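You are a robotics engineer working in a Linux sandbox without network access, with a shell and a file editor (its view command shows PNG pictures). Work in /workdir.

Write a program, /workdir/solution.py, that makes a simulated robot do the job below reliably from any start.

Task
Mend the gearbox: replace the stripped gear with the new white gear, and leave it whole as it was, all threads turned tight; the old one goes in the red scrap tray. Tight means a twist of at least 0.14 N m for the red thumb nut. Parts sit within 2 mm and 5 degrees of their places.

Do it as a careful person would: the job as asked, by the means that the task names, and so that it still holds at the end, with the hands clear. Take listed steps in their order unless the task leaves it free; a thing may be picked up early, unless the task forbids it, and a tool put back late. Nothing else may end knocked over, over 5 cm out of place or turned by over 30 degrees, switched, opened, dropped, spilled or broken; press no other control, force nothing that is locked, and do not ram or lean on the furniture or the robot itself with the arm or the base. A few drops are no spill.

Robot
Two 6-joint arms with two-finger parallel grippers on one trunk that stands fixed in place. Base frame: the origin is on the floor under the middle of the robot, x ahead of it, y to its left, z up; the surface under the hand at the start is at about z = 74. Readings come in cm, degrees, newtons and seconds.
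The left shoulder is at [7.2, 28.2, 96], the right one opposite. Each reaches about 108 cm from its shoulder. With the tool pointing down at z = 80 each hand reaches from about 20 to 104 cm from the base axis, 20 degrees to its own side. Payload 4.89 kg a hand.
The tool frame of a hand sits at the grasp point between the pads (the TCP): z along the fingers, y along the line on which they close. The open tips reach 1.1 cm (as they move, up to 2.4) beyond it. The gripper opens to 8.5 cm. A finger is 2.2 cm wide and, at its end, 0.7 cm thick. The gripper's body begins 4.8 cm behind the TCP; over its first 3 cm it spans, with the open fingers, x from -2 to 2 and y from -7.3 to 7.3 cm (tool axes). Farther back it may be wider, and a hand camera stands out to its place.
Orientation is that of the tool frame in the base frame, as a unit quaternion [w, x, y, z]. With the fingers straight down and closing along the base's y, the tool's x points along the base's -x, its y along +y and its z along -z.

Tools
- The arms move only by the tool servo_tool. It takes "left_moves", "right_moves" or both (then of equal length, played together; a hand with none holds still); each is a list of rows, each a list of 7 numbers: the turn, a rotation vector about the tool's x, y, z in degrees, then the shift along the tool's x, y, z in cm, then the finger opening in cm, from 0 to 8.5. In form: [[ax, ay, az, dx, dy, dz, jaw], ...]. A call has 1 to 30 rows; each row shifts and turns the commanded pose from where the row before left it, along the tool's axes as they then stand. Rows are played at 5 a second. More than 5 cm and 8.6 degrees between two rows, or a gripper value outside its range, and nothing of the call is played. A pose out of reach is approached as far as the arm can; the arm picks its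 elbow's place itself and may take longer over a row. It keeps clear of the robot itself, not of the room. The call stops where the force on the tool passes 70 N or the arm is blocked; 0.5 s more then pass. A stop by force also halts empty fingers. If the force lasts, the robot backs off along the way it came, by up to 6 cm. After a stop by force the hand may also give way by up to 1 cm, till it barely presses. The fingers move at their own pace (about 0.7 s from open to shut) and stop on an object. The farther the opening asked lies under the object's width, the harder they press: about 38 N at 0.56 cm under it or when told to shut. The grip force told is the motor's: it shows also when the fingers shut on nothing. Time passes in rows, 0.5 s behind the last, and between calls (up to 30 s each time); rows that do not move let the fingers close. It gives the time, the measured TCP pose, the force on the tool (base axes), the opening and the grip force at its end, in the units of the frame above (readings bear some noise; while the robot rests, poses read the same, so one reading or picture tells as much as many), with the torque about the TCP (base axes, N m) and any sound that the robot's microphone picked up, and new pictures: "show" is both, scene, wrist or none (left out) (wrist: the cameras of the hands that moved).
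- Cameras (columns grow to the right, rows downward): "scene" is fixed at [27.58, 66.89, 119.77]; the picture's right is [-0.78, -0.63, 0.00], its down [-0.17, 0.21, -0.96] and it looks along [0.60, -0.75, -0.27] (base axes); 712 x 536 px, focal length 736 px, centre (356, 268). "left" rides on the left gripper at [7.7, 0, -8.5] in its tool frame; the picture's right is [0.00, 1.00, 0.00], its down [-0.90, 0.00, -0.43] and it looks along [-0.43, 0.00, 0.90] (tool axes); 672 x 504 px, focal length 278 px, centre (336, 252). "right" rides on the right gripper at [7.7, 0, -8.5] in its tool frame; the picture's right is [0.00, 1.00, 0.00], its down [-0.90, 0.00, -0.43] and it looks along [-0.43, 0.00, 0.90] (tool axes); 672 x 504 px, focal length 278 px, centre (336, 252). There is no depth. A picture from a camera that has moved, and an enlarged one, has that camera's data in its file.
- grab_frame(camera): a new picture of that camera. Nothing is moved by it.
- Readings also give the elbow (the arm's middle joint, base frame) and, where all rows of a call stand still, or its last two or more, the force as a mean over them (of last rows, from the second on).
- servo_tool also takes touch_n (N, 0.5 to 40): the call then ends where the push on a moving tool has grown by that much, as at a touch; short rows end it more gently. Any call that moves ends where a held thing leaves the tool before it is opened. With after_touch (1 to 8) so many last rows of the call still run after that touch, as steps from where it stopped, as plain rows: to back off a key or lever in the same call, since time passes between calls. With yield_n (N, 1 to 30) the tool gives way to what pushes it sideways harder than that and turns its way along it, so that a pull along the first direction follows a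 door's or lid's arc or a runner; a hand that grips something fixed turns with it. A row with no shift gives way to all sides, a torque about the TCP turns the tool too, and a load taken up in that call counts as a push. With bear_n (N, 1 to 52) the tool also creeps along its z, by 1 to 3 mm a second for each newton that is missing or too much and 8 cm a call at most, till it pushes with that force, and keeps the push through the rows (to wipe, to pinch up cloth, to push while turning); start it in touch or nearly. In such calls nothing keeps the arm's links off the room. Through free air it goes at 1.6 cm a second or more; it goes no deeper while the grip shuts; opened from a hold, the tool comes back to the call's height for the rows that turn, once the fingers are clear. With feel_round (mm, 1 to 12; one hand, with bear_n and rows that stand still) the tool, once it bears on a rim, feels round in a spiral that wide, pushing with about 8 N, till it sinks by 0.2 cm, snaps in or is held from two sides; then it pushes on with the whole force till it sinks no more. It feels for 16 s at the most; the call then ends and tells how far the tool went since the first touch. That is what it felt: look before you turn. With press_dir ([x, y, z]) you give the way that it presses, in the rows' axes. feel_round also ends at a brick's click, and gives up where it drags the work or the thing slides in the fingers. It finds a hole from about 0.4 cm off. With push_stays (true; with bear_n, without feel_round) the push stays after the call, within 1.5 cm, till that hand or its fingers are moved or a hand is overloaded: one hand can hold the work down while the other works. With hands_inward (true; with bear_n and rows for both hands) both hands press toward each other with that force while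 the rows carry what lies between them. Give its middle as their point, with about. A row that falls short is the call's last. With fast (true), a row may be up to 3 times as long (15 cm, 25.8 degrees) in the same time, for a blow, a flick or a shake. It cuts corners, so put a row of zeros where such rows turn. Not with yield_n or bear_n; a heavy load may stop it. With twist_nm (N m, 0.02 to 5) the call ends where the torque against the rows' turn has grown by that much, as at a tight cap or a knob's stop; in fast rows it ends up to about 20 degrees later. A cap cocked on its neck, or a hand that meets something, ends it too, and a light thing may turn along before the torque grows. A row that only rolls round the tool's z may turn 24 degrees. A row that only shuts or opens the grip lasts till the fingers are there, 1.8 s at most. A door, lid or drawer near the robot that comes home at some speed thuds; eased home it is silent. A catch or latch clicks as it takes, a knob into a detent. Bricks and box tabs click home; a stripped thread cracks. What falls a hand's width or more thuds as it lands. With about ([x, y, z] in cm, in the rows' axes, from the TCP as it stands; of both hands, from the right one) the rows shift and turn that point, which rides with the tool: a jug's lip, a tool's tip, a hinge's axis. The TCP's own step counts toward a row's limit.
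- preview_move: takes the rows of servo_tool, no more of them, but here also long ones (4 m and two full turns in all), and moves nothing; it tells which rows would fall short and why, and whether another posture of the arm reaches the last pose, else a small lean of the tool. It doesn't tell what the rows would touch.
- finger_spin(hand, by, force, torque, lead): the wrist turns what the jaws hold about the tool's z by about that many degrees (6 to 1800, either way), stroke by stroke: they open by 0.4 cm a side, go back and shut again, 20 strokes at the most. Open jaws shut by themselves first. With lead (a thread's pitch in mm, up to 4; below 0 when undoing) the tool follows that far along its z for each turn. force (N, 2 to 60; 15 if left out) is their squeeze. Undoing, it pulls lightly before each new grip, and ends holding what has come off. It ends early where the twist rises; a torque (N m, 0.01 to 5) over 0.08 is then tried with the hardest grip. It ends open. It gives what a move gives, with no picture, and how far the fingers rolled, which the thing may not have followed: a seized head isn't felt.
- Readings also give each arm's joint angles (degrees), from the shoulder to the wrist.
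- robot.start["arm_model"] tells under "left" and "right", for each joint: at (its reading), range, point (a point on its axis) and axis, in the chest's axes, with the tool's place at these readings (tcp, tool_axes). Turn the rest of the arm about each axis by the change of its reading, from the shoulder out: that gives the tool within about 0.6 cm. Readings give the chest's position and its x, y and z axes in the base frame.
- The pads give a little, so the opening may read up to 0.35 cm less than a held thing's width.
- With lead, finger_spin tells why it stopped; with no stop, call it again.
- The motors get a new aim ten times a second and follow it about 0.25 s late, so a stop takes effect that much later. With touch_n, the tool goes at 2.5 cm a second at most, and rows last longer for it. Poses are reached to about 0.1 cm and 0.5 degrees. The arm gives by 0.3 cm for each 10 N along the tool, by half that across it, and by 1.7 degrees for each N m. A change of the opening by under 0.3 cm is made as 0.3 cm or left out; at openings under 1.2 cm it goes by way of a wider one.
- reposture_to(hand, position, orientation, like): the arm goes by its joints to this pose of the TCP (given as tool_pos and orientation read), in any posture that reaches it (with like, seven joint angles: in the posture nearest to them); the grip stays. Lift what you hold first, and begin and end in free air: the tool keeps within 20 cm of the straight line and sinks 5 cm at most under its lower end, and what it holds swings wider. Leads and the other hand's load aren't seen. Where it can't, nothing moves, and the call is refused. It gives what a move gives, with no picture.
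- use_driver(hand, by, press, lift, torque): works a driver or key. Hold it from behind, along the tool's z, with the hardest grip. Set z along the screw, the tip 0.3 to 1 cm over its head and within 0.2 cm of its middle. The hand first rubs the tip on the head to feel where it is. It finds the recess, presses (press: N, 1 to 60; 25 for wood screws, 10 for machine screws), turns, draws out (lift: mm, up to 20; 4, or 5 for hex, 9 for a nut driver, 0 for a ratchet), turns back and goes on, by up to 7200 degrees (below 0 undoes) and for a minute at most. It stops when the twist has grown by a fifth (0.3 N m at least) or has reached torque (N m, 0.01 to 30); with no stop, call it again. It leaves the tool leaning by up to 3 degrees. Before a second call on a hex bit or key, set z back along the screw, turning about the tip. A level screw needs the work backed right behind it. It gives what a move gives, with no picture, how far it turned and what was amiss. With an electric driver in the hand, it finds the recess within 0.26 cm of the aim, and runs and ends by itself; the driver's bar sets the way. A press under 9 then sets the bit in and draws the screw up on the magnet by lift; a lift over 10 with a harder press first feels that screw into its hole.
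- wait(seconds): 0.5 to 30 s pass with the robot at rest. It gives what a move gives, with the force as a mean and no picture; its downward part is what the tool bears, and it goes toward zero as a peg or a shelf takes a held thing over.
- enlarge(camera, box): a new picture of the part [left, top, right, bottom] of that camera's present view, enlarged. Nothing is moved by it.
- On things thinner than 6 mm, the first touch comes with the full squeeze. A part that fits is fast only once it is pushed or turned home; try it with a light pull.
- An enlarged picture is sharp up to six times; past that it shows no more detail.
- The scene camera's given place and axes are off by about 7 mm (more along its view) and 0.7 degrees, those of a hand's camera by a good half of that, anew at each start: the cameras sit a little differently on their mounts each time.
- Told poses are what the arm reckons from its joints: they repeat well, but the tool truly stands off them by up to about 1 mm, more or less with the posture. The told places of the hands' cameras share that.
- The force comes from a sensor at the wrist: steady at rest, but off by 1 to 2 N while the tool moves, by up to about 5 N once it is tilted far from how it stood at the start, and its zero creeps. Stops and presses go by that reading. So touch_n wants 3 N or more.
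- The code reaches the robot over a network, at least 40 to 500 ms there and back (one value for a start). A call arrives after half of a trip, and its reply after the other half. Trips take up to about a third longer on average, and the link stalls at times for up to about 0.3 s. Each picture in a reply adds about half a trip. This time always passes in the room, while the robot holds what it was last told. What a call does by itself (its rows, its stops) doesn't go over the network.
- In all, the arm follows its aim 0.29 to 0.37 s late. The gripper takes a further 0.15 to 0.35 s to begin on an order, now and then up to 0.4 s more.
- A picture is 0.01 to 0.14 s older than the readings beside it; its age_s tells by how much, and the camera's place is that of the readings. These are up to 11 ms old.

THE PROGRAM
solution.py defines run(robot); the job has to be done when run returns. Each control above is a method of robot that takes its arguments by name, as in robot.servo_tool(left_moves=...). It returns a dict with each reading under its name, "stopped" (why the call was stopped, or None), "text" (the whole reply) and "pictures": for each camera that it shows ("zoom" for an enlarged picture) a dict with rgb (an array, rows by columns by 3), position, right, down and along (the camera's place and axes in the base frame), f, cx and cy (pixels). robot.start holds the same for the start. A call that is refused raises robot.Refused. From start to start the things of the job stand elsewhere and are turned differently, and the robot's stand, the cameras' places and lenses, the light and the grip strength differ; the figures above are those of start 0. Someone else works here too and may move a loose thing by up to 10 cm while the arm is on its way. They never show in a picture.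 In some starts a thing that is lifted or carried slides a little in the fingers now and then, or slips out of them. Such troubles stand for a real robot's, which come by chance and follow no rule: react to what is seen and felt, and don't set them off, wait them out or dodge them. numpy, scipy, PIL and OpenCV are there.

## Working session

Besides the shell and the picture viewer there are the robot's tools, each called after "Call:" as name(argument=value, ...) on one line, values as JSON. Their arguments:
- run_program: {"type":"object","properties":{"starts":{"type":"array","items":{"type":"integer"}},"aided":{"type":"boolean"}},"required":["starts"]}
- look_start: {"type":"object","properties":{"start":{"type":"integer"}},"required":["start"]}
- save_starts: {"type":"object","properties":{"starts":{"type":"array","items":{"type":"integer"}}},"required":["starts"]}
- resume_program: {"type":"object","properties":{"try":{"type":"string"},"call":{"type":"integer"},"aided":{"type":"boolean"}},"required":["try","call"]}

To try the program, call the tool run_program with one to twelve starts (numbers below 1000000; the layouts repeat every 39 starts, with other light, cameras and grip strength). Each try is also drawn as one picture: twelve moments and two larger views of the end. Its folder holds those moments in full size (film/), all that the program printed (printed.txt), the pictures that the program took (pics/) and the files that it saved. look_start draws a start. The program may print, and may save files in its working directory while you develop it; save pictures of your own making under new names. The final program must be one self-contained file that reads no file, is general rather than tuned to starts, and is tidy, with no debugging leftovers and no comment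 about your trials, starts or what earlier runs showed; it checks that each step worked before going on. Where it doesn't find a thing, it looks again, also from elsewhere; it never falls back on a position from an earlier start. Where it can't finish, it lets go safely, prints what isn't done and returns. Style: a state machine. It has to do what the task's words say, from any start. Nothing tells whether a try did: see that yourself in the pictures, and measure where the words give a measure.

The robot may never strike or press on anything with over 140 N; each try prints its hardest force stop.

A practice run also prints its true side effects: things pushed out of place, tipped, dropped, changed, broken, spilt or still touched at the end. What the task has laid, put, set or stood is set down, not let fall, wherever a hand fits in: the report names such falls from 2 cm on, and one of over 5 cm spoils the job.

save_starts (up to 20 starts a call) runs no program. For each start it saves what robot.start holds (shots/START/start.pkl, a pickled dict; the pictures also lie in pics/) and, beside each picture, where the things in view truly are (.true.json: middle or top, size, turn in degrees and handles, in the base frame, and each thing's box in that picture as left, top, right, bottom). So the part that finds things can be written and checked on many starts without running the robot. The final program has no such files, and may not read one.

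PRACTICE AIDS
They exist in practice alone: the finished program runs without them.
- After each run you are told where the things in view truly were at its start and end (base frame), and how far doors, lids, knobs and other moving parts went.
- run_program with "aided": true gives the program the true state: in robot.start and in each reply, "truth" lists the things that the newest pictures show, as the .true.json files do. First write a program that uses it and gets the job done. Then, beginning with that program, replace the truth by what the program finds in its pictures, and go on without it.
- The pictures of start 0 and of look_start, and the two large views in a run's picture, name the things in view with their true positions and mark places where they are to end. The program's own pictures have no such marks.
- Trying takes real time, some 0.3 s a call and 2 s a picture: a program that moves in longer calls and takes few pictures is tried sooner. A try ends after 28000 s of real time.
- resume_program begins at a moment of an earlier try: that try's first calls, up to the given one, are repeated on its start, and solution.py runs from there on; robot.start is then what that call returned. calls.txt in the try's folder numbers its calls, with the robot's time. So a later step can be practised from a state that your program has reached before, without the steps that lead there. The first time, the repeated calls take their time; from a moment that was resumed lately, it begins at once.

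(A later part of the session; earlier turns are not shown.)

```bash
cd /workdir && ls && ls src dev runs shots && cat src/a_vision.py
```

```text
dev
lay.py
pics
runs
shots
solution.py
src
start0
dev:
cal0.py
lib0.py
mont.py
rect.py
t1.py
t2.py
vt.py

runs:
003_start0
004_start0
005_start0
006_start11
006_start2
006_start4
006_start9
007_start11
007_start2
007_start9
008_start0
008_start9
009_start0
010_start9

shots:
0
1
10
11
12
13
14
15
16
17
18
19
2
20
21
22
23
24
25
3
4
5
6
7
8
9

src:
a_vision.py
"""Mend the gearbox: swap its stripped gear for the new white one.

The job is a state machine (class Job). It takes off the thumb nuts, the cover and
the gears, scraps the stripped gear, builds the box up again and tightens the nuts.
Things are found by fitting their known outlines to the edges in the hand cameras'
pictures. Lengths are in cm, angles in degrees, poses are 4 x 4 matrices.
"""
import cv2
import numpy as np
from scipy.optimize import least_squares
from scipy.spatial import cKDTree
from scipy.spatial.transform import Rotation

# ---------------------------------------------------------------- geometry

UP = np.array([0.0, 0.0, 1.0])


def pose(place=(0, 0, 0), yaw=0.0, turn=None):
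    """A pose from a place and either a yaw or a rotation vector."""
    out = np.eye(4)
    out[:3, :3] = Rotation.from_rotvec(UP * yaw if turn is None else turn, degrees=True).as_matrix()
    out[:3, 3] = place
    return out


def shifted(frame, by):
    return pose(by) @ frame


def inverse(frame):
    return np.linalg.inv(frame)


def apply(frame, points):
    """Points carried by one pose, or by each of a stack of poses."""
    points = np.asarray(points, float)
    if points.ndim == 1:
        return frame[..., :3, :3] @ points + frame[..., :3, 3]
    return points @ np.swapaxes(frame[..., :3, :3], -1, -2) + frame[..., None, :3, 3]


def unit(vectors):
    return vectors / np.maximum(np.linalg.norm(vectors, axis=-1, keepdims=True), 1e-9)


def turn_of(frame):
    return Rotation.from_matrix(frame[:3, :3]).as_rotvec(degrees=True)


def yaw_of(frame):
    """The turn about the vertical that is left when the lean is taken out."""
    return np.degrees(np.arctan2(frame[1, 0] - frame[0, 1], frame[0, 0] + frame[1, 1]))


def tilt_of(frame):
    return np.degrees(np.arccos(np.clip(frame[2, 2], -1, 1)))


def wrap(angle):
    return (angle + 180.0) % 360.0 - 180.0


# ---------------------------------------------------------------- shapes


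class Shape:
    """A thing's edges, the solids that can hide edges, and spots of known colour."""

    def __init__(self, radius=0.0, height=0.0, period=0.0):
        self.radius, self.height = radius, height
        self.period = period  # the yaw after which it looks the same; 0 if round
        self.middle = UP * height / 2
        self.points, self.tangents = np.zeros((0, 3)), np.zeros((0, 3))
        self.boxes, self.drums, self.rods, self.spots = [], [], [], []

    def line(self, start, end, step):
        start, end = np.array(start, float), np.array(end, float)
        count = max(1, round(np.linalg.norm(end - start) / step))
        share = (np.arange(count)[:, None] + 0.5) / count
        self.points = np.vstack([self.points, start + share * (end - start)])
        self.tangents = np.vstack([self.tangents, np.tile(unit(end - start), (count, 1))])

    def loop(self, corners, z, step):
        for k, corner in enumerate(corners):
            self.line([*corners[k - 1], z], [*corner, z], step)

    def rectangle(self, xs, ys, z, step):
        self.loop([(xs[0], ys[0]), (xs[1], ys[0]), (xs[1], ys[1]), (xs[0], ys[1])], z, step)

    def ring(self, radius, z, count, x=0.0):
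        angle = 2 * np.pi * (np.arange(count) + 0.5) / count
        cos, sin, zero = np.cos(angle), np.sin(angle), np.zeros(count)
        self.points = np.vstack([self.points, np.c_[x + radius * cos, radius * sin, zero + z]])
        self.tangents = np.vstack([self.tangents, np.c_[-sin, cos, zero]])

    def box(self, xs, ys, zs):
        self.boxes.append(np.sort([xs, ys, zs]).T)

    def drum(self, radius, zs, x=0.0):
        self.drums.append((x, radius, zs))

    def rod(self, radius, zs, count, x=0.0):
        """A drum whose two flanks show as edges."""
        self.drum(radius, zs, x)
        self.rods.append((x, radius, np.linspace(*zs, count + 2)[1:-1]))

    def edges(self, eye):
        points, tangents = [self.points], [self.tangents]
        for x, radius, heights in self.rods:
            towards = np.arctan2(eye[1], eye[0] - x)
            spread = np.arccos(min(1.0, radius / max(np.hypot(eye[0] - x, eye[1]), 1e-6)))
            for angle in (towards - spread, towards + spread):
                foot = np.array([x + radius * np.cos(angle), radius * np.sin(angle), 0])
                points.append(foot + heights[:, None] * UP)
                tangents.append(np.tile(UP, (len(heights), 1)))
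        return np.vstack(points), np.vstack(tangents)

    def hides(self, points, eye, skin=0.02):
        """Which of the points lie behind one of the solids, as seen from the eye."""
        rays = eye - points
        rays[np.abs(rays) < 1e-9] = 1e-9
        hidden = np.zeros(len(points), bool)
        for low, high in self.boxes:
            cuts = np.sort([(low + skin - points) / rays, (high - skin - points) / rays], axis=0)
            hidden |= np.maximum(cuts[0].max(1), 0) < np.minimum(cuts[1].min(1), 1)
        for x, radius, zs in self.drums:
            start = points[:, :2] - [x, 0]
            a, b = (rays[:, :2] ** 2).sum(1), (rays[:, :2] * start).sum(1)
            half = np.sqrt(np.maximum(b * b - a * ((start ** 2).sum(1) - (radius - skin) ** 2), 0))
            cuts = np.sort((np.array([[zs[0] + skin], [zs[1] - skin]]) - points[:, 2]) / rays[:, 2], axis=0)
            hidden |= (np.maximum(cuts[0], (-b - half) / a).clip(0, None)
                       < np.minimum(cuts[1], (-b + half) / a).clip(None, 1))
        return hidden


# The gearbox's frame: the origin under the middle of the bed, x towards the motor.
STUD_X = 8.1
SHAFT_X = {"first": 2.46, "second": -0.88, "output": -4.22}
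SEAT_Z = {"first": 5.3, "second": 6.2, "output": 7.1, "cover": 8.2, "nut": 8.7}
SHAFT_TIP_Z, STUD_TIP_Z, HUB_TOP_Z = 8.9, 10.0, 10.7
BOARD_THICKNESS = 1.2


def circle_of_spots(colour, radius, z, count=6):
    angles = 2 * np.pi * np.arange(count) / count
    return [(colour, (radius * np.cos(a), radius * np.sin(a), z)) for a in angles]


def nut_shape():
    shape = Shape(1.1, 1.4, period=30)
    lobe = [(-4, 1.105), (4, 1.105), (9.5, 1.04), (15, 1.02), (20.5, 1.04)]
    corners = [(r * np.cos(np.radians(30 * k + a)), r * np.sin(np.radians(30 * k + a)))
               for k in range(12) for a, r in lobe]
    shape.loop(corners, 1.4, 0.06)
    shape.loop(corners, 0.4, 0.06)
    shape.ring(0.28, 1.4, 50)
    shape.drum(1.04, (0.4, 1.4))
    shape.spots = circle_of_spots("red", 0.65, 1.4)
    return shape


def gear_shape(colour):
    """A wheel with a pinion on top."""
    shape = Shape(2.55, 1.7)
    shape.ring(2.22, 0.7, 150)
    shape.ring(0.71, 1.7, 65)
    shape.ring(0.265, 1.7, 40)
    shape.drum(2.22, (0, 0.7))
    shape.drum(0.95, (0.7, 1.7))
    shape.spots = circle_of_spots(colour, 1.65, 0.7)
    return shape


def output_gear_shape():
    """A wheel with a long hub on top."""
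    shape = Shape(2.55, 3.6)
    shape.ring(2.22, 0.7, 150)
    shape.ring(0.65, 3.45, 40)
    shape.ring(0.5, 3.6, 40)
    shape.drum(2.22, (0, 0.7))
    shape.rod(0.65, (0.7, 3.45), 15)
    shape.spots = circle_of_spots("yellow", 1.65, 0.7)
    return shape


def cover_shape():
    shape = Shape(9.6, 1.6, period=360)
    for z in (0.0, 0.5):
        shape.rectangle((-9.3, 9.3), (-2.4, 2.4), z, 0.3)
    shape.box((-9.3, 9.3), (-2.4, 2.4), (0, 0.5))
    for side in (-1, 1):
        shape.rectangle((-2.4, 4.0), (side * 2.1, side * 2.4), 1.6, 0.4)
        shape.box((-2.4, 4.0), (side * 2.1, side * 2.45), (0.4, 1.6))
    for x in (-STUD_X, SHAFT_X["second"], SHAFT_X["first"], STUD_X):
        shape.ring(0.3, 0.5, 20, x)
    shape.ring(0.72, 0.5, 40, SHAFT_X["output"])
    shape.spots = [("grey", (x, y, 0.5)) for x in (0.8, -6.2, 6.2) for y in (-1.2, 1.2)]
    return shape


def closed_box_shape():
    """The cover with the nuts on it and the output hub through it."""
    shape = cover_shape()
    shape.spots = [("red", (x, y, 1.9)) for y in (0.6, -0.6) for x in (STUD_X, -STUD_X)]
    shape.spots += [("yellow", (SHAFT_X["output"], 0, 2.3)), ("grey", (0.8, 0, 0.5))]
    for x in (-STUD_X, STUD_X):
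        shape.ring(0.28, 1.9, 20, x)
        shape.drum(1.1, (0.4, 1.9), x)
    shape.rod(0.65, (0.4, 2.35), 8, SHAFT_X["output"])
    return shape


def bed_shape():
    shape = Shape(9.8, 10.0, period=360)
    shape.rectangle((-9.3, 9.3), (-2.9, 2.9), 5.1, 0.3)
    shape.box((-9.3, 9.3), (-2.9, 2.9), (0, 5.1))
    for x in (-STUD_X, STUD_X):
        shape.rod(0.6, (5.1, SEAT_Z["cover"]), 8, x)
        shape.ring(0.6, SEAT_Z["cover"], 30, x)
        shape.rod(0.245, (SEAT_Z["cover"], STUD_TIP_Z - 0.25), 6, x)
        shape.ring(0.125, STUD_TIP_Z, 10, x)
    for name, x in SHAFT_X.items():
        shape.ring(0.45, SEAT_Z[name], 20, x)
        shape.rod(0.25, (SEAT_Z[name], SHAFT_TIP_Z - 0.25), 6, x)
        shape.ring(0.125, SHAFT_TIP_Z, 10, x)
    return shape


def tray_shape():
    shape = Shape(7.1, 2.2, period=180)
    shape.rectangle((-5.5, 5.5), (-4.5, 4.5), 2.2, 0.3)
    shape.rectangle((-5.1, 5.1), (-4.1, 4.1), 2.2, 0.6)
    shape.rectangle((-5.5, 5.5), (-4.5, 4.5), 0.0, 0.4)
    shape.box((-5.5, 5.5), (-4.5, 4.5), (0, 0.4))
    shape.spots = [("red", (x, y, 1.3)) for x in (-3.8, 3.8) for y in (0, -2.8, 2.8)]
    return shape


def finger_reach(opening):
    """How far the finger tips stand out beyond the TCP."""
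    return np.sqrt(5.715 ** 2 - (opening / 2 - 0.53) ** 2) - 3.29


def gripper_shape(opening):
    shape, half, tip = Shape(), opening / 2 - 0.06, finger_reach(opening) + 0.08
    for side in (-1, 1):
        shape.box((-1.2, 1.2), (side * half, side * (half + 0.9)), (tip - 4.0, tip))
        shape.box((-0.8, 0.8), (side * half, side * (half + 1.7)), (tip - 4.0, tip))
        shape.box((-1.9, 1.9), (side * min(half, 2.2), side * 7.3), (-5.0, tip - 3.7))
    shape.box((-3.8, 3.8), (-7.3, 7.3), (-15.0, -4.8))
    return shape


NUT, COVER, CLOSED_BOX, BED, TRAY = nut_shape(), cover_shape(), closed_box_shape(), bed_shape(), tray_shape()

# ---------------------------------------------------------------- seeing

# name: (hue, how far from it, least and most saturation)
COLOURS = {"red": (2, 14, 0.45, 1), "green": (135, 45, 0.33, 1), "yellow": (43, 14, 0.68, 1),
           "tan": (40, 18, 0.2, 0.68), "grey": (0, 180, 0, 0.36)}
DIRECTIONS = 12


class View:
    """One picture, its camera, its edges, and the things known to be in the way."""

    def __init__(self, picture, mount_error, blockers=()):
        self.rgb = np.ascontiguousarray(picture["rgb"], np.uint8)
        self.told = np.eye(4)
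        self.told[:3] = np.array([picture[k] for k in ("right", "down", "along", "position")]).T
        self.camera = self.told @ mount_error
        self.focal = picture["f"]
        self.centre = np.array([picture["cx"], picture["cy"]]) - 0.5
        self.size = np.array(self.rgb.shape[1::-1])
        self.blockers = list(blockers)
        self._find_edges()

    def _find_edges(self):
        logs = np.log(cv2.GaussianBlur(self.rgb.astype(np.float32), (0, 0), 1.1) + 25)
        dx, dy = (cv2.Scharr(logs, -1, *order, scale=1 / 32) for order in ((1, 0), (0, 1)))
        xx, yy, xy = (dx * dx).sum(2), (dy * dy).sum(2), (dx * dy).sum(2)
        strength = np.sqrt((xx + yy + np.hypot(xx - yy, 2 * xy)) / 2)
        angle = np.arctan2(2 * xy, xx - yy) / 2
        rows, cols = np.indices(strength.shape, np.float32)
        ahead, behind = (cv2.remap(strength, cols + s * np.cos(angle), rows + s * np.sin(angle),
                                   cv2.INTER_CUBIC, borderMode=cv2.BORDER_REPLICATE) for s in (1, -1))
        crest = (strength > ahead) & (strength >= behind) & (strength > max(0.015, 3 * np.median(strength)))
        offset = (ahead - behind)[crest] / (2 * (2 * strength - ahead - behind)[crest])
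        normal = angle[crest]
        self.edges = np.c_[cols[crest] + offset * np.cos(normal), rows[crest] + offset * np.sin(normal)]
        self.tree = cKDTree(self._key(self.edges, normal))
        self.distances = np.stack([
            cv2.distanceTransform((~(crest & (np.cos(2 * (angle - k * np.pi / DIRECTIONS)) > 0.8))).astype(np.uint8),
                                  cv2.DIST_L2, 3) for k in range(DIRECTIONS)]).clip(0, 1000)

    @staticmethod
    def _key(pixels, normal):
        return np.c_[pixels, 4 * np.cos(2 * normal), 4 * np.sin(2 * normal)]

    def project(self, points):
        local = (points - self.camera[:3, 3]) @ self.camera[:3, :3]
        return self.centre + self.focal * local[..., :2] / np.maximum(local[..., 2:], 0.1)

    def on_plane(self, pixels, z):
        rays = np.c_[(pixels - self.centre) / self.focal, np.ones(len(pixels))] @ self.camera[:3, :3].T
        return self.camera[:3, 3] + rays * (z - self.camera[2, 3]) / np.minimum(rays[:, 2:], -0.05)

    def scale(self, point):
        """Pixels for each cm at a point."""
        return self.focal / max((point - self.camera[:3, 3]) @ self.camera[:3, 2], 1.0)

    def within(self, pixels):
        return ((pixels > 2) & (pixels < self.size - 3)).all(-1)

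    def cell(self, pixels):
        whole = np.rint(pixels).astype(int).clip(0, self.size - 1)
        return whole[..., 1], whole[..., 0]

    def shows(self, points):
        shown = self.within(self.project(points))
        for shape, frame in self.blockers:
            back = inverse(frame)
            shown &= ~shape.hides(apply(back, points), apply(back, self.camera[:3, 3]))
        return shown

    def mask(self, colour):
        hue, width, least, most = COLOURS[colour]
        hsv = cv2.cvtColor(cv2.blur(self.rgb, (3, 3)).astype(np.float32) / 255, cv2.COLOR_RGB2HSV)
        return ((np.abs(wrap(hsv[..., 0] - hue)) <= width) & (hsv[..., 1] >= least)
                & (hsv[..., 1] <= most) & (hsv[..., 2] > 0.08))

    def outline(self, shape, frame, blocked=True):
        """The shape's edge points and tangents that can be seen, in its own frame."""
        eye = apply(inverse(frame), self.camera[:3, 3])
        points, tangents = shape.edges(eye)
        seen = ~shape.hides(points, eye)
        if blocked:
            seen &= self.shows(apply(frame, points))
        return points[seen], tangents[seen]

    def trace(self, frames, points, tangents):
        """Where edge points fall in the picture, and the angle of their normals."""
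        pixels = self.project(apply(frames, points))
        along = self.project(apply(frames, points + 0.01 * tangents)) - pixels
        return pixels, np.arctan2(along[..., 0], -along[..., 1])

    def likeness(self, frames, points, tangents, width):
        """For each pose, the share of the outline that has a like edge within about width pixels."""
        pixels, normal = self.trace(frames, points, tangents)
        direction = np.rint(normal * DIRECTIONS / np.pi).astype(int) % DIRECTIONS
        distance = self.distances[(direction, *self.cell(pixels))]
        return (self.within(pixels) / (1 + (distance / width) ** 2)).mean(-1)

    def match(self, frame, points, tangents, width):
        """For each edge point: its normal, the way along it to the nearest like edge, and a weight."""
        pixels, angle = self.trace(frame, points, tangents)
        normal = np.c_[np.cos(angle), np.sin(angle)]
        if not len(self.edges):
            return normal, np.zeros(len(points)), np.zeros(len(points))
        distance, nearest = self.tree.query(self._key(pixels, angle))
        miss = ((self.edges[nearest] - pixels) * normal).sum(1)
        return normal, miss, np.exp(-(miss / width) ** 2 / 2 - (distance / (width + 2.5)) ** 4 / 2)

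    def colour_share(self, shape, frame):
        """The share of the shape's spots in sight that have their colour."""
        points = apply(frame, [point for _, point in shape.spots])
        masks = {colour: self.mask(colour) for colour in dict(shape.spots)}
        right = np.array([masks[colour][self.cell(pixel)]
                          for (colour, _), pixel in zip(shape.spots, self.project(points))])
        shown = self.shows(points)
        return right[shown].mean() if shown.any() else 0.0


def fit(view, shape, guess, spread, axes=np.eye(3)):
    """The pose near a guess at which the shape's outline best lies on the picture's edges.

    spread is the doubt about the guess: three shifts along and three turns about the axes.
    Returns the pose and the share of the outline that was met.
    """
    spread = np.array(spread, float)
    pivot = apply(guess, shape.middle)

    def poses(steps):
        moves = np.atleast_2d(steps) * spread
        turns = Rotation.from_rotvec(moves[:, 3:] @ axes.T, degrees=True).as_matrix()
        out = np.tile(guess, (len(moves), 1, 1))
        out[:, :3, :3] = turns @ guess[:3, :3]
        out[:, :3, 3] = pivot + turns @ (guess[:3, 3] - pivot) + moves[:, :3] @ axes.T
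        return out

    def settle(step, widths):
        points, tangents = view.outline(shape, poses(step)[0])
        if len(points) < 30:
            return 0.0, step
        for width in widths:
            frames = poses(np.vstack([step, step + 0.01 * np.eye(6)]))
            normal, miss, weight = view.match(frames[0], points, tangents, width)
            pixels = view.project(apply(frames, points))
            slope = ((pixels[1:] - pixels[0]) * normal).sum(-1) / 0.01
            pull = slope * weight / width ** 2
            step = step + np.linalg.solve(pull @ slope.T + 2 * np.eye(6), pull @ miss - 2 * step)
        return view.match(poses(step)[0], points, tangents, widths[-1])[2].mean(), step

    points, tangents = view.outline(shape, guess)
    if len(points) < 30:
        return guess, 0.0
    dice = np.random.default_rng(0)
    some = dice.permutation(len(points))[:90]
    width = max(1.5, 0.2 * view.scale(pivot) * spread[:3].max())
    steps = dice.normal(size=(3000, 6))
    steps[0] = 0
    steps = steps[np.argsort(-view.likeness(poses(steps), points[some], tangents[some], width))[:40]]
    for reach in (0.4, 0.25, 0.15, 0.08):
        width = max(1.5, 0.6 * width)
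        brood = steps + reach * dice.normal(size=(30, *steps.shape)) * np.linspace(0, 1, 30)[:, None, None]
        scores = view.likeness(poses(brood.reshape(-1, 6)), points[some], tangents[some], width).reshape(30, -1)
        steps = brood[scores.argmax(0), np.arange(len(steps))][np.argsort(-scores.max(0))]
    trials = [settle(step, (4, 3, 2, 1.5, 1, 1)) for step in [np.zeros(6), *steps[:14]]]
    _, step = max(trials, key=lambda trial: trial[0] - 0.002 * trial[1] @ trial[1])
    score, step = settle(step, (2, 1.5, 1, 1, 1, 1))
    return poses(step)[0], score


def search(view, shape, z, count=3):
    """Rough poses, best first, at which the shape may stand upright at height z."""
    masks = {colour: view.mask(colour) for colour in dict(shape.spots)}
    colour, anchor = shape.spots[0]
    stride = 2 if masks[colour].sum() * shape.period < 5e6 else 4
    pixels = stride * np.argwhere(masks[colour][::stride, ::stride])[:, ::-1]
    places = view.on_plane(pixels, z + anchor[2])
    places = places[np.linalg.norm(places - view.camera[:3, 3], axis=1) < 75]
    found = []
    for yaw in np.arange(0, shape.period, 5.0) if shape.period > 30 else [0.0]:
        frames = np.tile(pose(yaw=yaw), (len(places), 1, 1))
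        frames[:, :3, 3] = places - apply(pose(yaw=yaw), anchor)
        right = [masks[colour][view.cell(view.project(apply(frames, point)))] for colour, point in shape.spots]
        frames = frames[np.mean(right, axis=0) > 0.65]
        top = np.flatnonzero(~shape.hides(shape.points, UP * 40))
        some = top[::max(1, len(top) // 50)]
        scores = view.likeness(frames, shape.points[some], shape.tangents[some], stride)
        found += [(scores[k], frames[k]) for k in np.argsort(-scores)[:300]]
    best = []
    for _, frame in sorted(found, key=lambda item: -item[0]):
        if all(np.linalg.norm(frame[:3, 3] - other[:3, 3]) > 3 for other in best):
            best.append(frame)
        if len(best) == count:
            break
    return best
```

```bash
cd /workdir && cat dev/lib0.py && cat dev/vt.py && cat dev/t2.py && cat dev/cal0.py && cat dev/mont.py
```

```text
import numpy as np, cv2, pickle
from scipy.spatial.transform import Rotation as Rot
from PIL import Image
import builtins
def print(*a):
    with open('log.txt', 'a') as f: builtins.print(*a, file=f)
DOWN = np.diag([-1.0, 1.0, -1.0])
def down(yaw=0.0, pitch=0.0):
    return Rot.from_euler('z', yaw, degrees=True).as_matrix() @ Rot.from_euler('y', pitch, degrees=True).as_matrix() @ DOWN
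class Arm:
    def __init__(s, robot, side):
        s.r, s.side = robot, side
        s.last = robot.start
        s.jaw = min(8.5, robot.start[side + '_opening'])
    @property
    def pos(s): return np.array(s.last[s.side + '_tool_pos'], float)
    @property
    def R(s):
        w, x, y, z = s.last[s.side + '_orientation']
        return Rot.from_quat([x, y, z, w]).as_matrix()
    def rows(s, p, R=None, jaw=None, step=4.5, turn=8.0, p0=None, R0=None):
        p0 = s.pos if p0 is None else p0; R0 = s.R if R0 is None else R0
        R = R0 if R is None else R
        if jaw is not None: s.jaw = jaw
        e0 = Rot.from_matrix(R0 @ DOWN.T).as_euler('xyz', degrees=True); e1 = Rot.from_matrix(R @ DOWN.T).as_euler('xyz', degrees=True)
        d = np.array(p, float) - p0
        n = int(max(1, np.ceil(np.linalg.norm(d) / step), np.ceil(np.abs(e1 - e0).sum() / turn)))
        out = []; Rk = R0
        for k in range(n):
            Rn = Rot.from_euler('xyz', e0 + (e1 - e0) * (k + 1) / n, degrees=True).as_matrix() @ DOWN
            out.append([float(v) for v in [*Rot.from_matrix(Rk.T @ Rn).as_rotvec(degrees=True), *(Rk.T @ d / n), s.jaw]])
            Rk = Rn
        return out
    def play(s, rows, **kw):
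        for i in range(0, len(rows), 30):
            s.last = s.r.servo_tool(**{s.side + '_moves': rows[i:i + 30]}, **kw)
            if s.last['stopped']: break
        s.say()
        return s.last
    def say(s, tag=''):
        L = s.last; k = s.side
        e = Rot.from_matrix(s.R @ DOWN.T).as_euler('xyz', degrees=True).round(1)
        extra = {a: b for a, b in L.items() if not a.startswith(('left', 'right', 'chest', 'stopped')) and a not in ('text', 'pictures', 'truth', 'clock', 'stopped', 'arm_model')}
        print(tag, k[0], L['clock'], L[k + '_tool_pos'], e.tolist(), 'F', L.get(k + '_mean force', L[k + '_wrist_force']), 'T', L[k + '_wrist_torque'], 'o', L[k + '_opening'], L[k + '_grasp_force'], (L['stopped'] or '')[:200], extra or '')
    def go(s, p, R=None, jaw=None, step=4.5, **kw):
        return s.play(s.rows(p, R, jaw, step), **kw)
    def grip(s, jaw, **kw):
        s.jaw = jaw
        return s.play([[0, 0, 0, 0, 0, 0, jaw]], **kw)
    def spin(s, **kw):
        s.last = s.r.finger_spin(hand=s.side, **kw); s.say('spin'); return s.last
    def shot(s, name, box=None, cam=None):
        cam = cam or s.side
        if box is None: rep = s.r.grab_frame(camera=cam); pic = rep['pictures'][cam]
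        else: rep = s.r.enlarge(camera=cam, box=[int(b) for b in box]); pic = rep['pictures']['zoom']
        Image.fromarray(pic['rgb']).save(name + '.png')
        pickle.dump({'pic': pic, 'truth': rep.get('truth'), 'pos': s.pos, 'R': s.R}, open(name + '.pkl', 'wb'))
        return rep
def project(pic, P):
    d = np.asarray(P, float) - pic['position']
    z = d @ pic['along']
    return np.stack([pic['cx'] + pic['f'] * (d @ pic['right']) / z, pic['cy'] + pic['f'] * (d @ pic['down']) / z], -1)
def tr(rep, *names):
    print('   truth', [(t['name'][:6], t['centre'], t['yaw'], t['tilt']) for t in rep.get('truth', []) if any(n in t['name'] for n in names) and 'centre' in t])
CAMP = np.array([7.75, 0, -8.52]); CAMR = np.array([[0, 1, 0], [-0.903, 0, -0.4297], [-0.4297, 0, 0.903]])
def zoom(A, name, P, rad):
    d = CAMR @ (A.R.T @ (np.array(P, float) - A.pos) - CAMP)
    u, v = 336 + 278.3 * d[0] / d[2], 252 + 278.3 * d[1] / d[2]
    h = min(252, max(42, 278.3 * rad / d[2])); h = 3 * round(h / 3); w = h * 4 // 3
    u = int(np.clip(u, w, 672 - w)); v = int(np.clip(v, h, 504 - h))
    return A.shot(name, [u - w, v - h, u + w, v + h])
def exact(A, p, R, jaw=None, step=4.5):
    A.play(A.rows(p, R, jaw, step) + [[0, 0, 0, 0, 0, 0, A.jaw]] * 2)
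    if np.linalg.norm(A.pos - p) > 0.12:
        A.play(A.rows(p, R) + [[0, 0, 0, 0, 0, 0, A.jaw]])
def roll(deg, jaw, per=24.0):
    n = int(np.ceil(abs(deg) / per - 1e-6))
    return [[0, 0, deg / n, 0, 0, 0, jaw]] * n
def still(j, n=2): return [[0,0,0,0,0,0,j]] * n
import sys, pickle, time, numpy as np, cv2
exec(open('/workdir/src/a_vision.py').read())
from PIL import Image
np.set_printoptions(precision=3, suppress=True, linewidth=170)
ME0 = pose([-0.55,0.042,-0.073], turn=[-0.17,0.01,0.517])
def load(f, opening=8.5, me=ME0, blockers=()):
    d = pickle.load(open(f,'rb')); T = np.eye(4); T[:3,:3]=d['R']; T[:3,3]=d['pos']
    return View(d['pic'], me, [(gripper_shape(opening), T), *blockers]), T, d
def draw(v, items, text=''):
    im = v.rgb.copy()
    for shape, fr in items:
        p, t = v.outline(shape, fr)
        if not len(p): continue
        w = v.match(fr, p, t, 1)[2]
        for q, k in zip(v.project(apply(fr, p)), w):
            cv2.circle(im, (int(q[0]*16), int(q[1]*16)), 20, (0,255,255) if k>0.5 else (255,0,255), -1, cv2.LINE_AA, 4)
    cv2.putText(im, text, (5,22), 0, 0.7, (255,255,255), 2)
    return im
def sheet(ims, cols=3, out='/workdir/pics/a.png', W=2000):
    ims = list(ims)
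    while len(ims)%cols: ims.append(ims[0]*0)
    im = Image.fromarray(np.vstack([np.hstack(ims[i:i+cols]) for i in range(0,len(ims),cols)]))
    if im.width>W: im = im.resize((W,int(im.height*W/im.width)), Image.LANCZOS)
    im.save(out)
def desc(fr): return f'{fr[:3,3]} yaw {yaw_of(fr):.1f} axis {np.degrees(fr[:2,2])}'
exec(open('/workdir/dev/vt.py').read())
import glob,os
def one(f):
    d=pickle.load(open(f,'rb')); p=d['pic']; C=np.eye(4); C[:3]=np.array([p[k] for k in ('right','down','along','position')]).T
    T=np.eye(4); T[:3,:3]=d['R']; T[:3,3]=d['pos']
    M=inverse(T)@C
    print(os.path.basename(f)[:18].ljust(18), T[:3,3], round(yaw_of(T@pose(turn=[0,180,0]))), 'mount',M[:3,3], 'tcp in cam', inverse(M)[:3,3], M[:3,2])
for k in range(10): one(f'runs/005_start0/cL{k}_w.pkl')
for n in ['nutA_held','nutA_held2','nutB_held','nutB_held2']: one(f'runs/008_start0/{n}.pkl')
for k in range(4): one(f'runs/007_start9/cR{k}_w.pkl')
import pickle, numpy as np, cv2, sys
from scipy.optimize import least_squares
from scipy.spatial.transform import Rotation as Rot
from scipy import ndimage as ndi
np.set_printoptions(precision=3, suppress=True, linewidth=150)
def tip(pic):
    im=cv2.GaussianBlur(pic['rgb'].astype(np.float32),(0,0),1)
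    red=(im[...,0]-im[...,1])/(im[...,0]+10)>0.45
    l,n=ndi.label(ndi.binary_fill_holes(red))
    sz=ndi.sum(l>0,l,range(1,n+1)); c=np.array(ndi.center_of_mass(l>0,l,range(1,n+1)))
    k=np.argmax(sz/(1+(np.hypot(c[:,0]-252,c[:,1]-336)/100)**4))+1
    m=ndi.binary_erosion(l==k,iterations=25)
    g=im[...,1]*m; t=(np.percentile(g[m],99.5)+30)/2
    l2,n2=ndi.label(g>max(t,70)); 
    if n2==0: return None
    s=ndi.sum(l2>0,l2,range(1,n2+1)); b=(l2==np.argmax(s)+1)
    cs,_=cv2.findContours(b.astype(np.uint8),cv2.RETR_EXTERNAL,cv2.CHAIN_APPROX_NONE)
    return cv2.fitEllipse(cs[0])
obs=[]
for k in range(10):
    for j,t in enumerate('ab'):
        d=pickle.load(open(f'runs/005_start0/cL{k}_{t}.pkl','rb'))
        try: e=tip(d['pic'])
        except Exception: e=None
        if e: obs.append((k,j,d['pic'],np.array(e[0])+0.5,e[1]))
def proj(pic,c,P):
    A=np.array([pic['right'],pic['down'],pic['along']]).T
    q=(P-pic['position']-A@c[:3])@(A@Rot.from_rotvec(c[3:6]).as_matrix())
    r2=(q[0]**2+q[1]**2)/q[2]**2
    return q[:2]/q[2]*pic['f']*(1+c[6]+c[7]*r2)+[pic['cx'],pic['cy']], q[2]
for free in (0,1):
    def res(x):
        c=np.r_[x[:6],x[12:14]*free]; out=[]
        for k,j,p,uv,_ in obs:
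            u,z=proj(p,c,x[6+3*j:9+3*j]); out+=list((u-uv)*z/p['f'])
        return np.array(out)
    s=least_squares(res,np.r_[np.zeros(6),80.5,12,85.2,80.5,-4.2,85.2,0,0],loss='cauchy',f_scale=0.02)
    print(s.x[:3],np.degrees(s.x[3:6]),s.x[6:],np.median(abs(s.fun)))
    print((s.fun.reshape(-1,2).T*100).round(1))
import sys
from PIL import Image
out=sys.argv[1]; cols=int(sys.argv[2]); fs=sys.argv[3:]
ims=[Image.open(f).convert('RGB') for f in fs]
w=max(i.width for i in ims); h=max(i.height for i in ims)
rows=(len(ims)+cols-1)//cols
W=Image.new('RGB',(w*cols,h*rows))
for k,i in enumerate(ims): W.paste(i,((k%cols)*w,(k//cols)*h))
if W.width>2000: W=W.resize((2000,int(W.height*2000/W.width)),Image.LANCZOS)
W.save(out)
```

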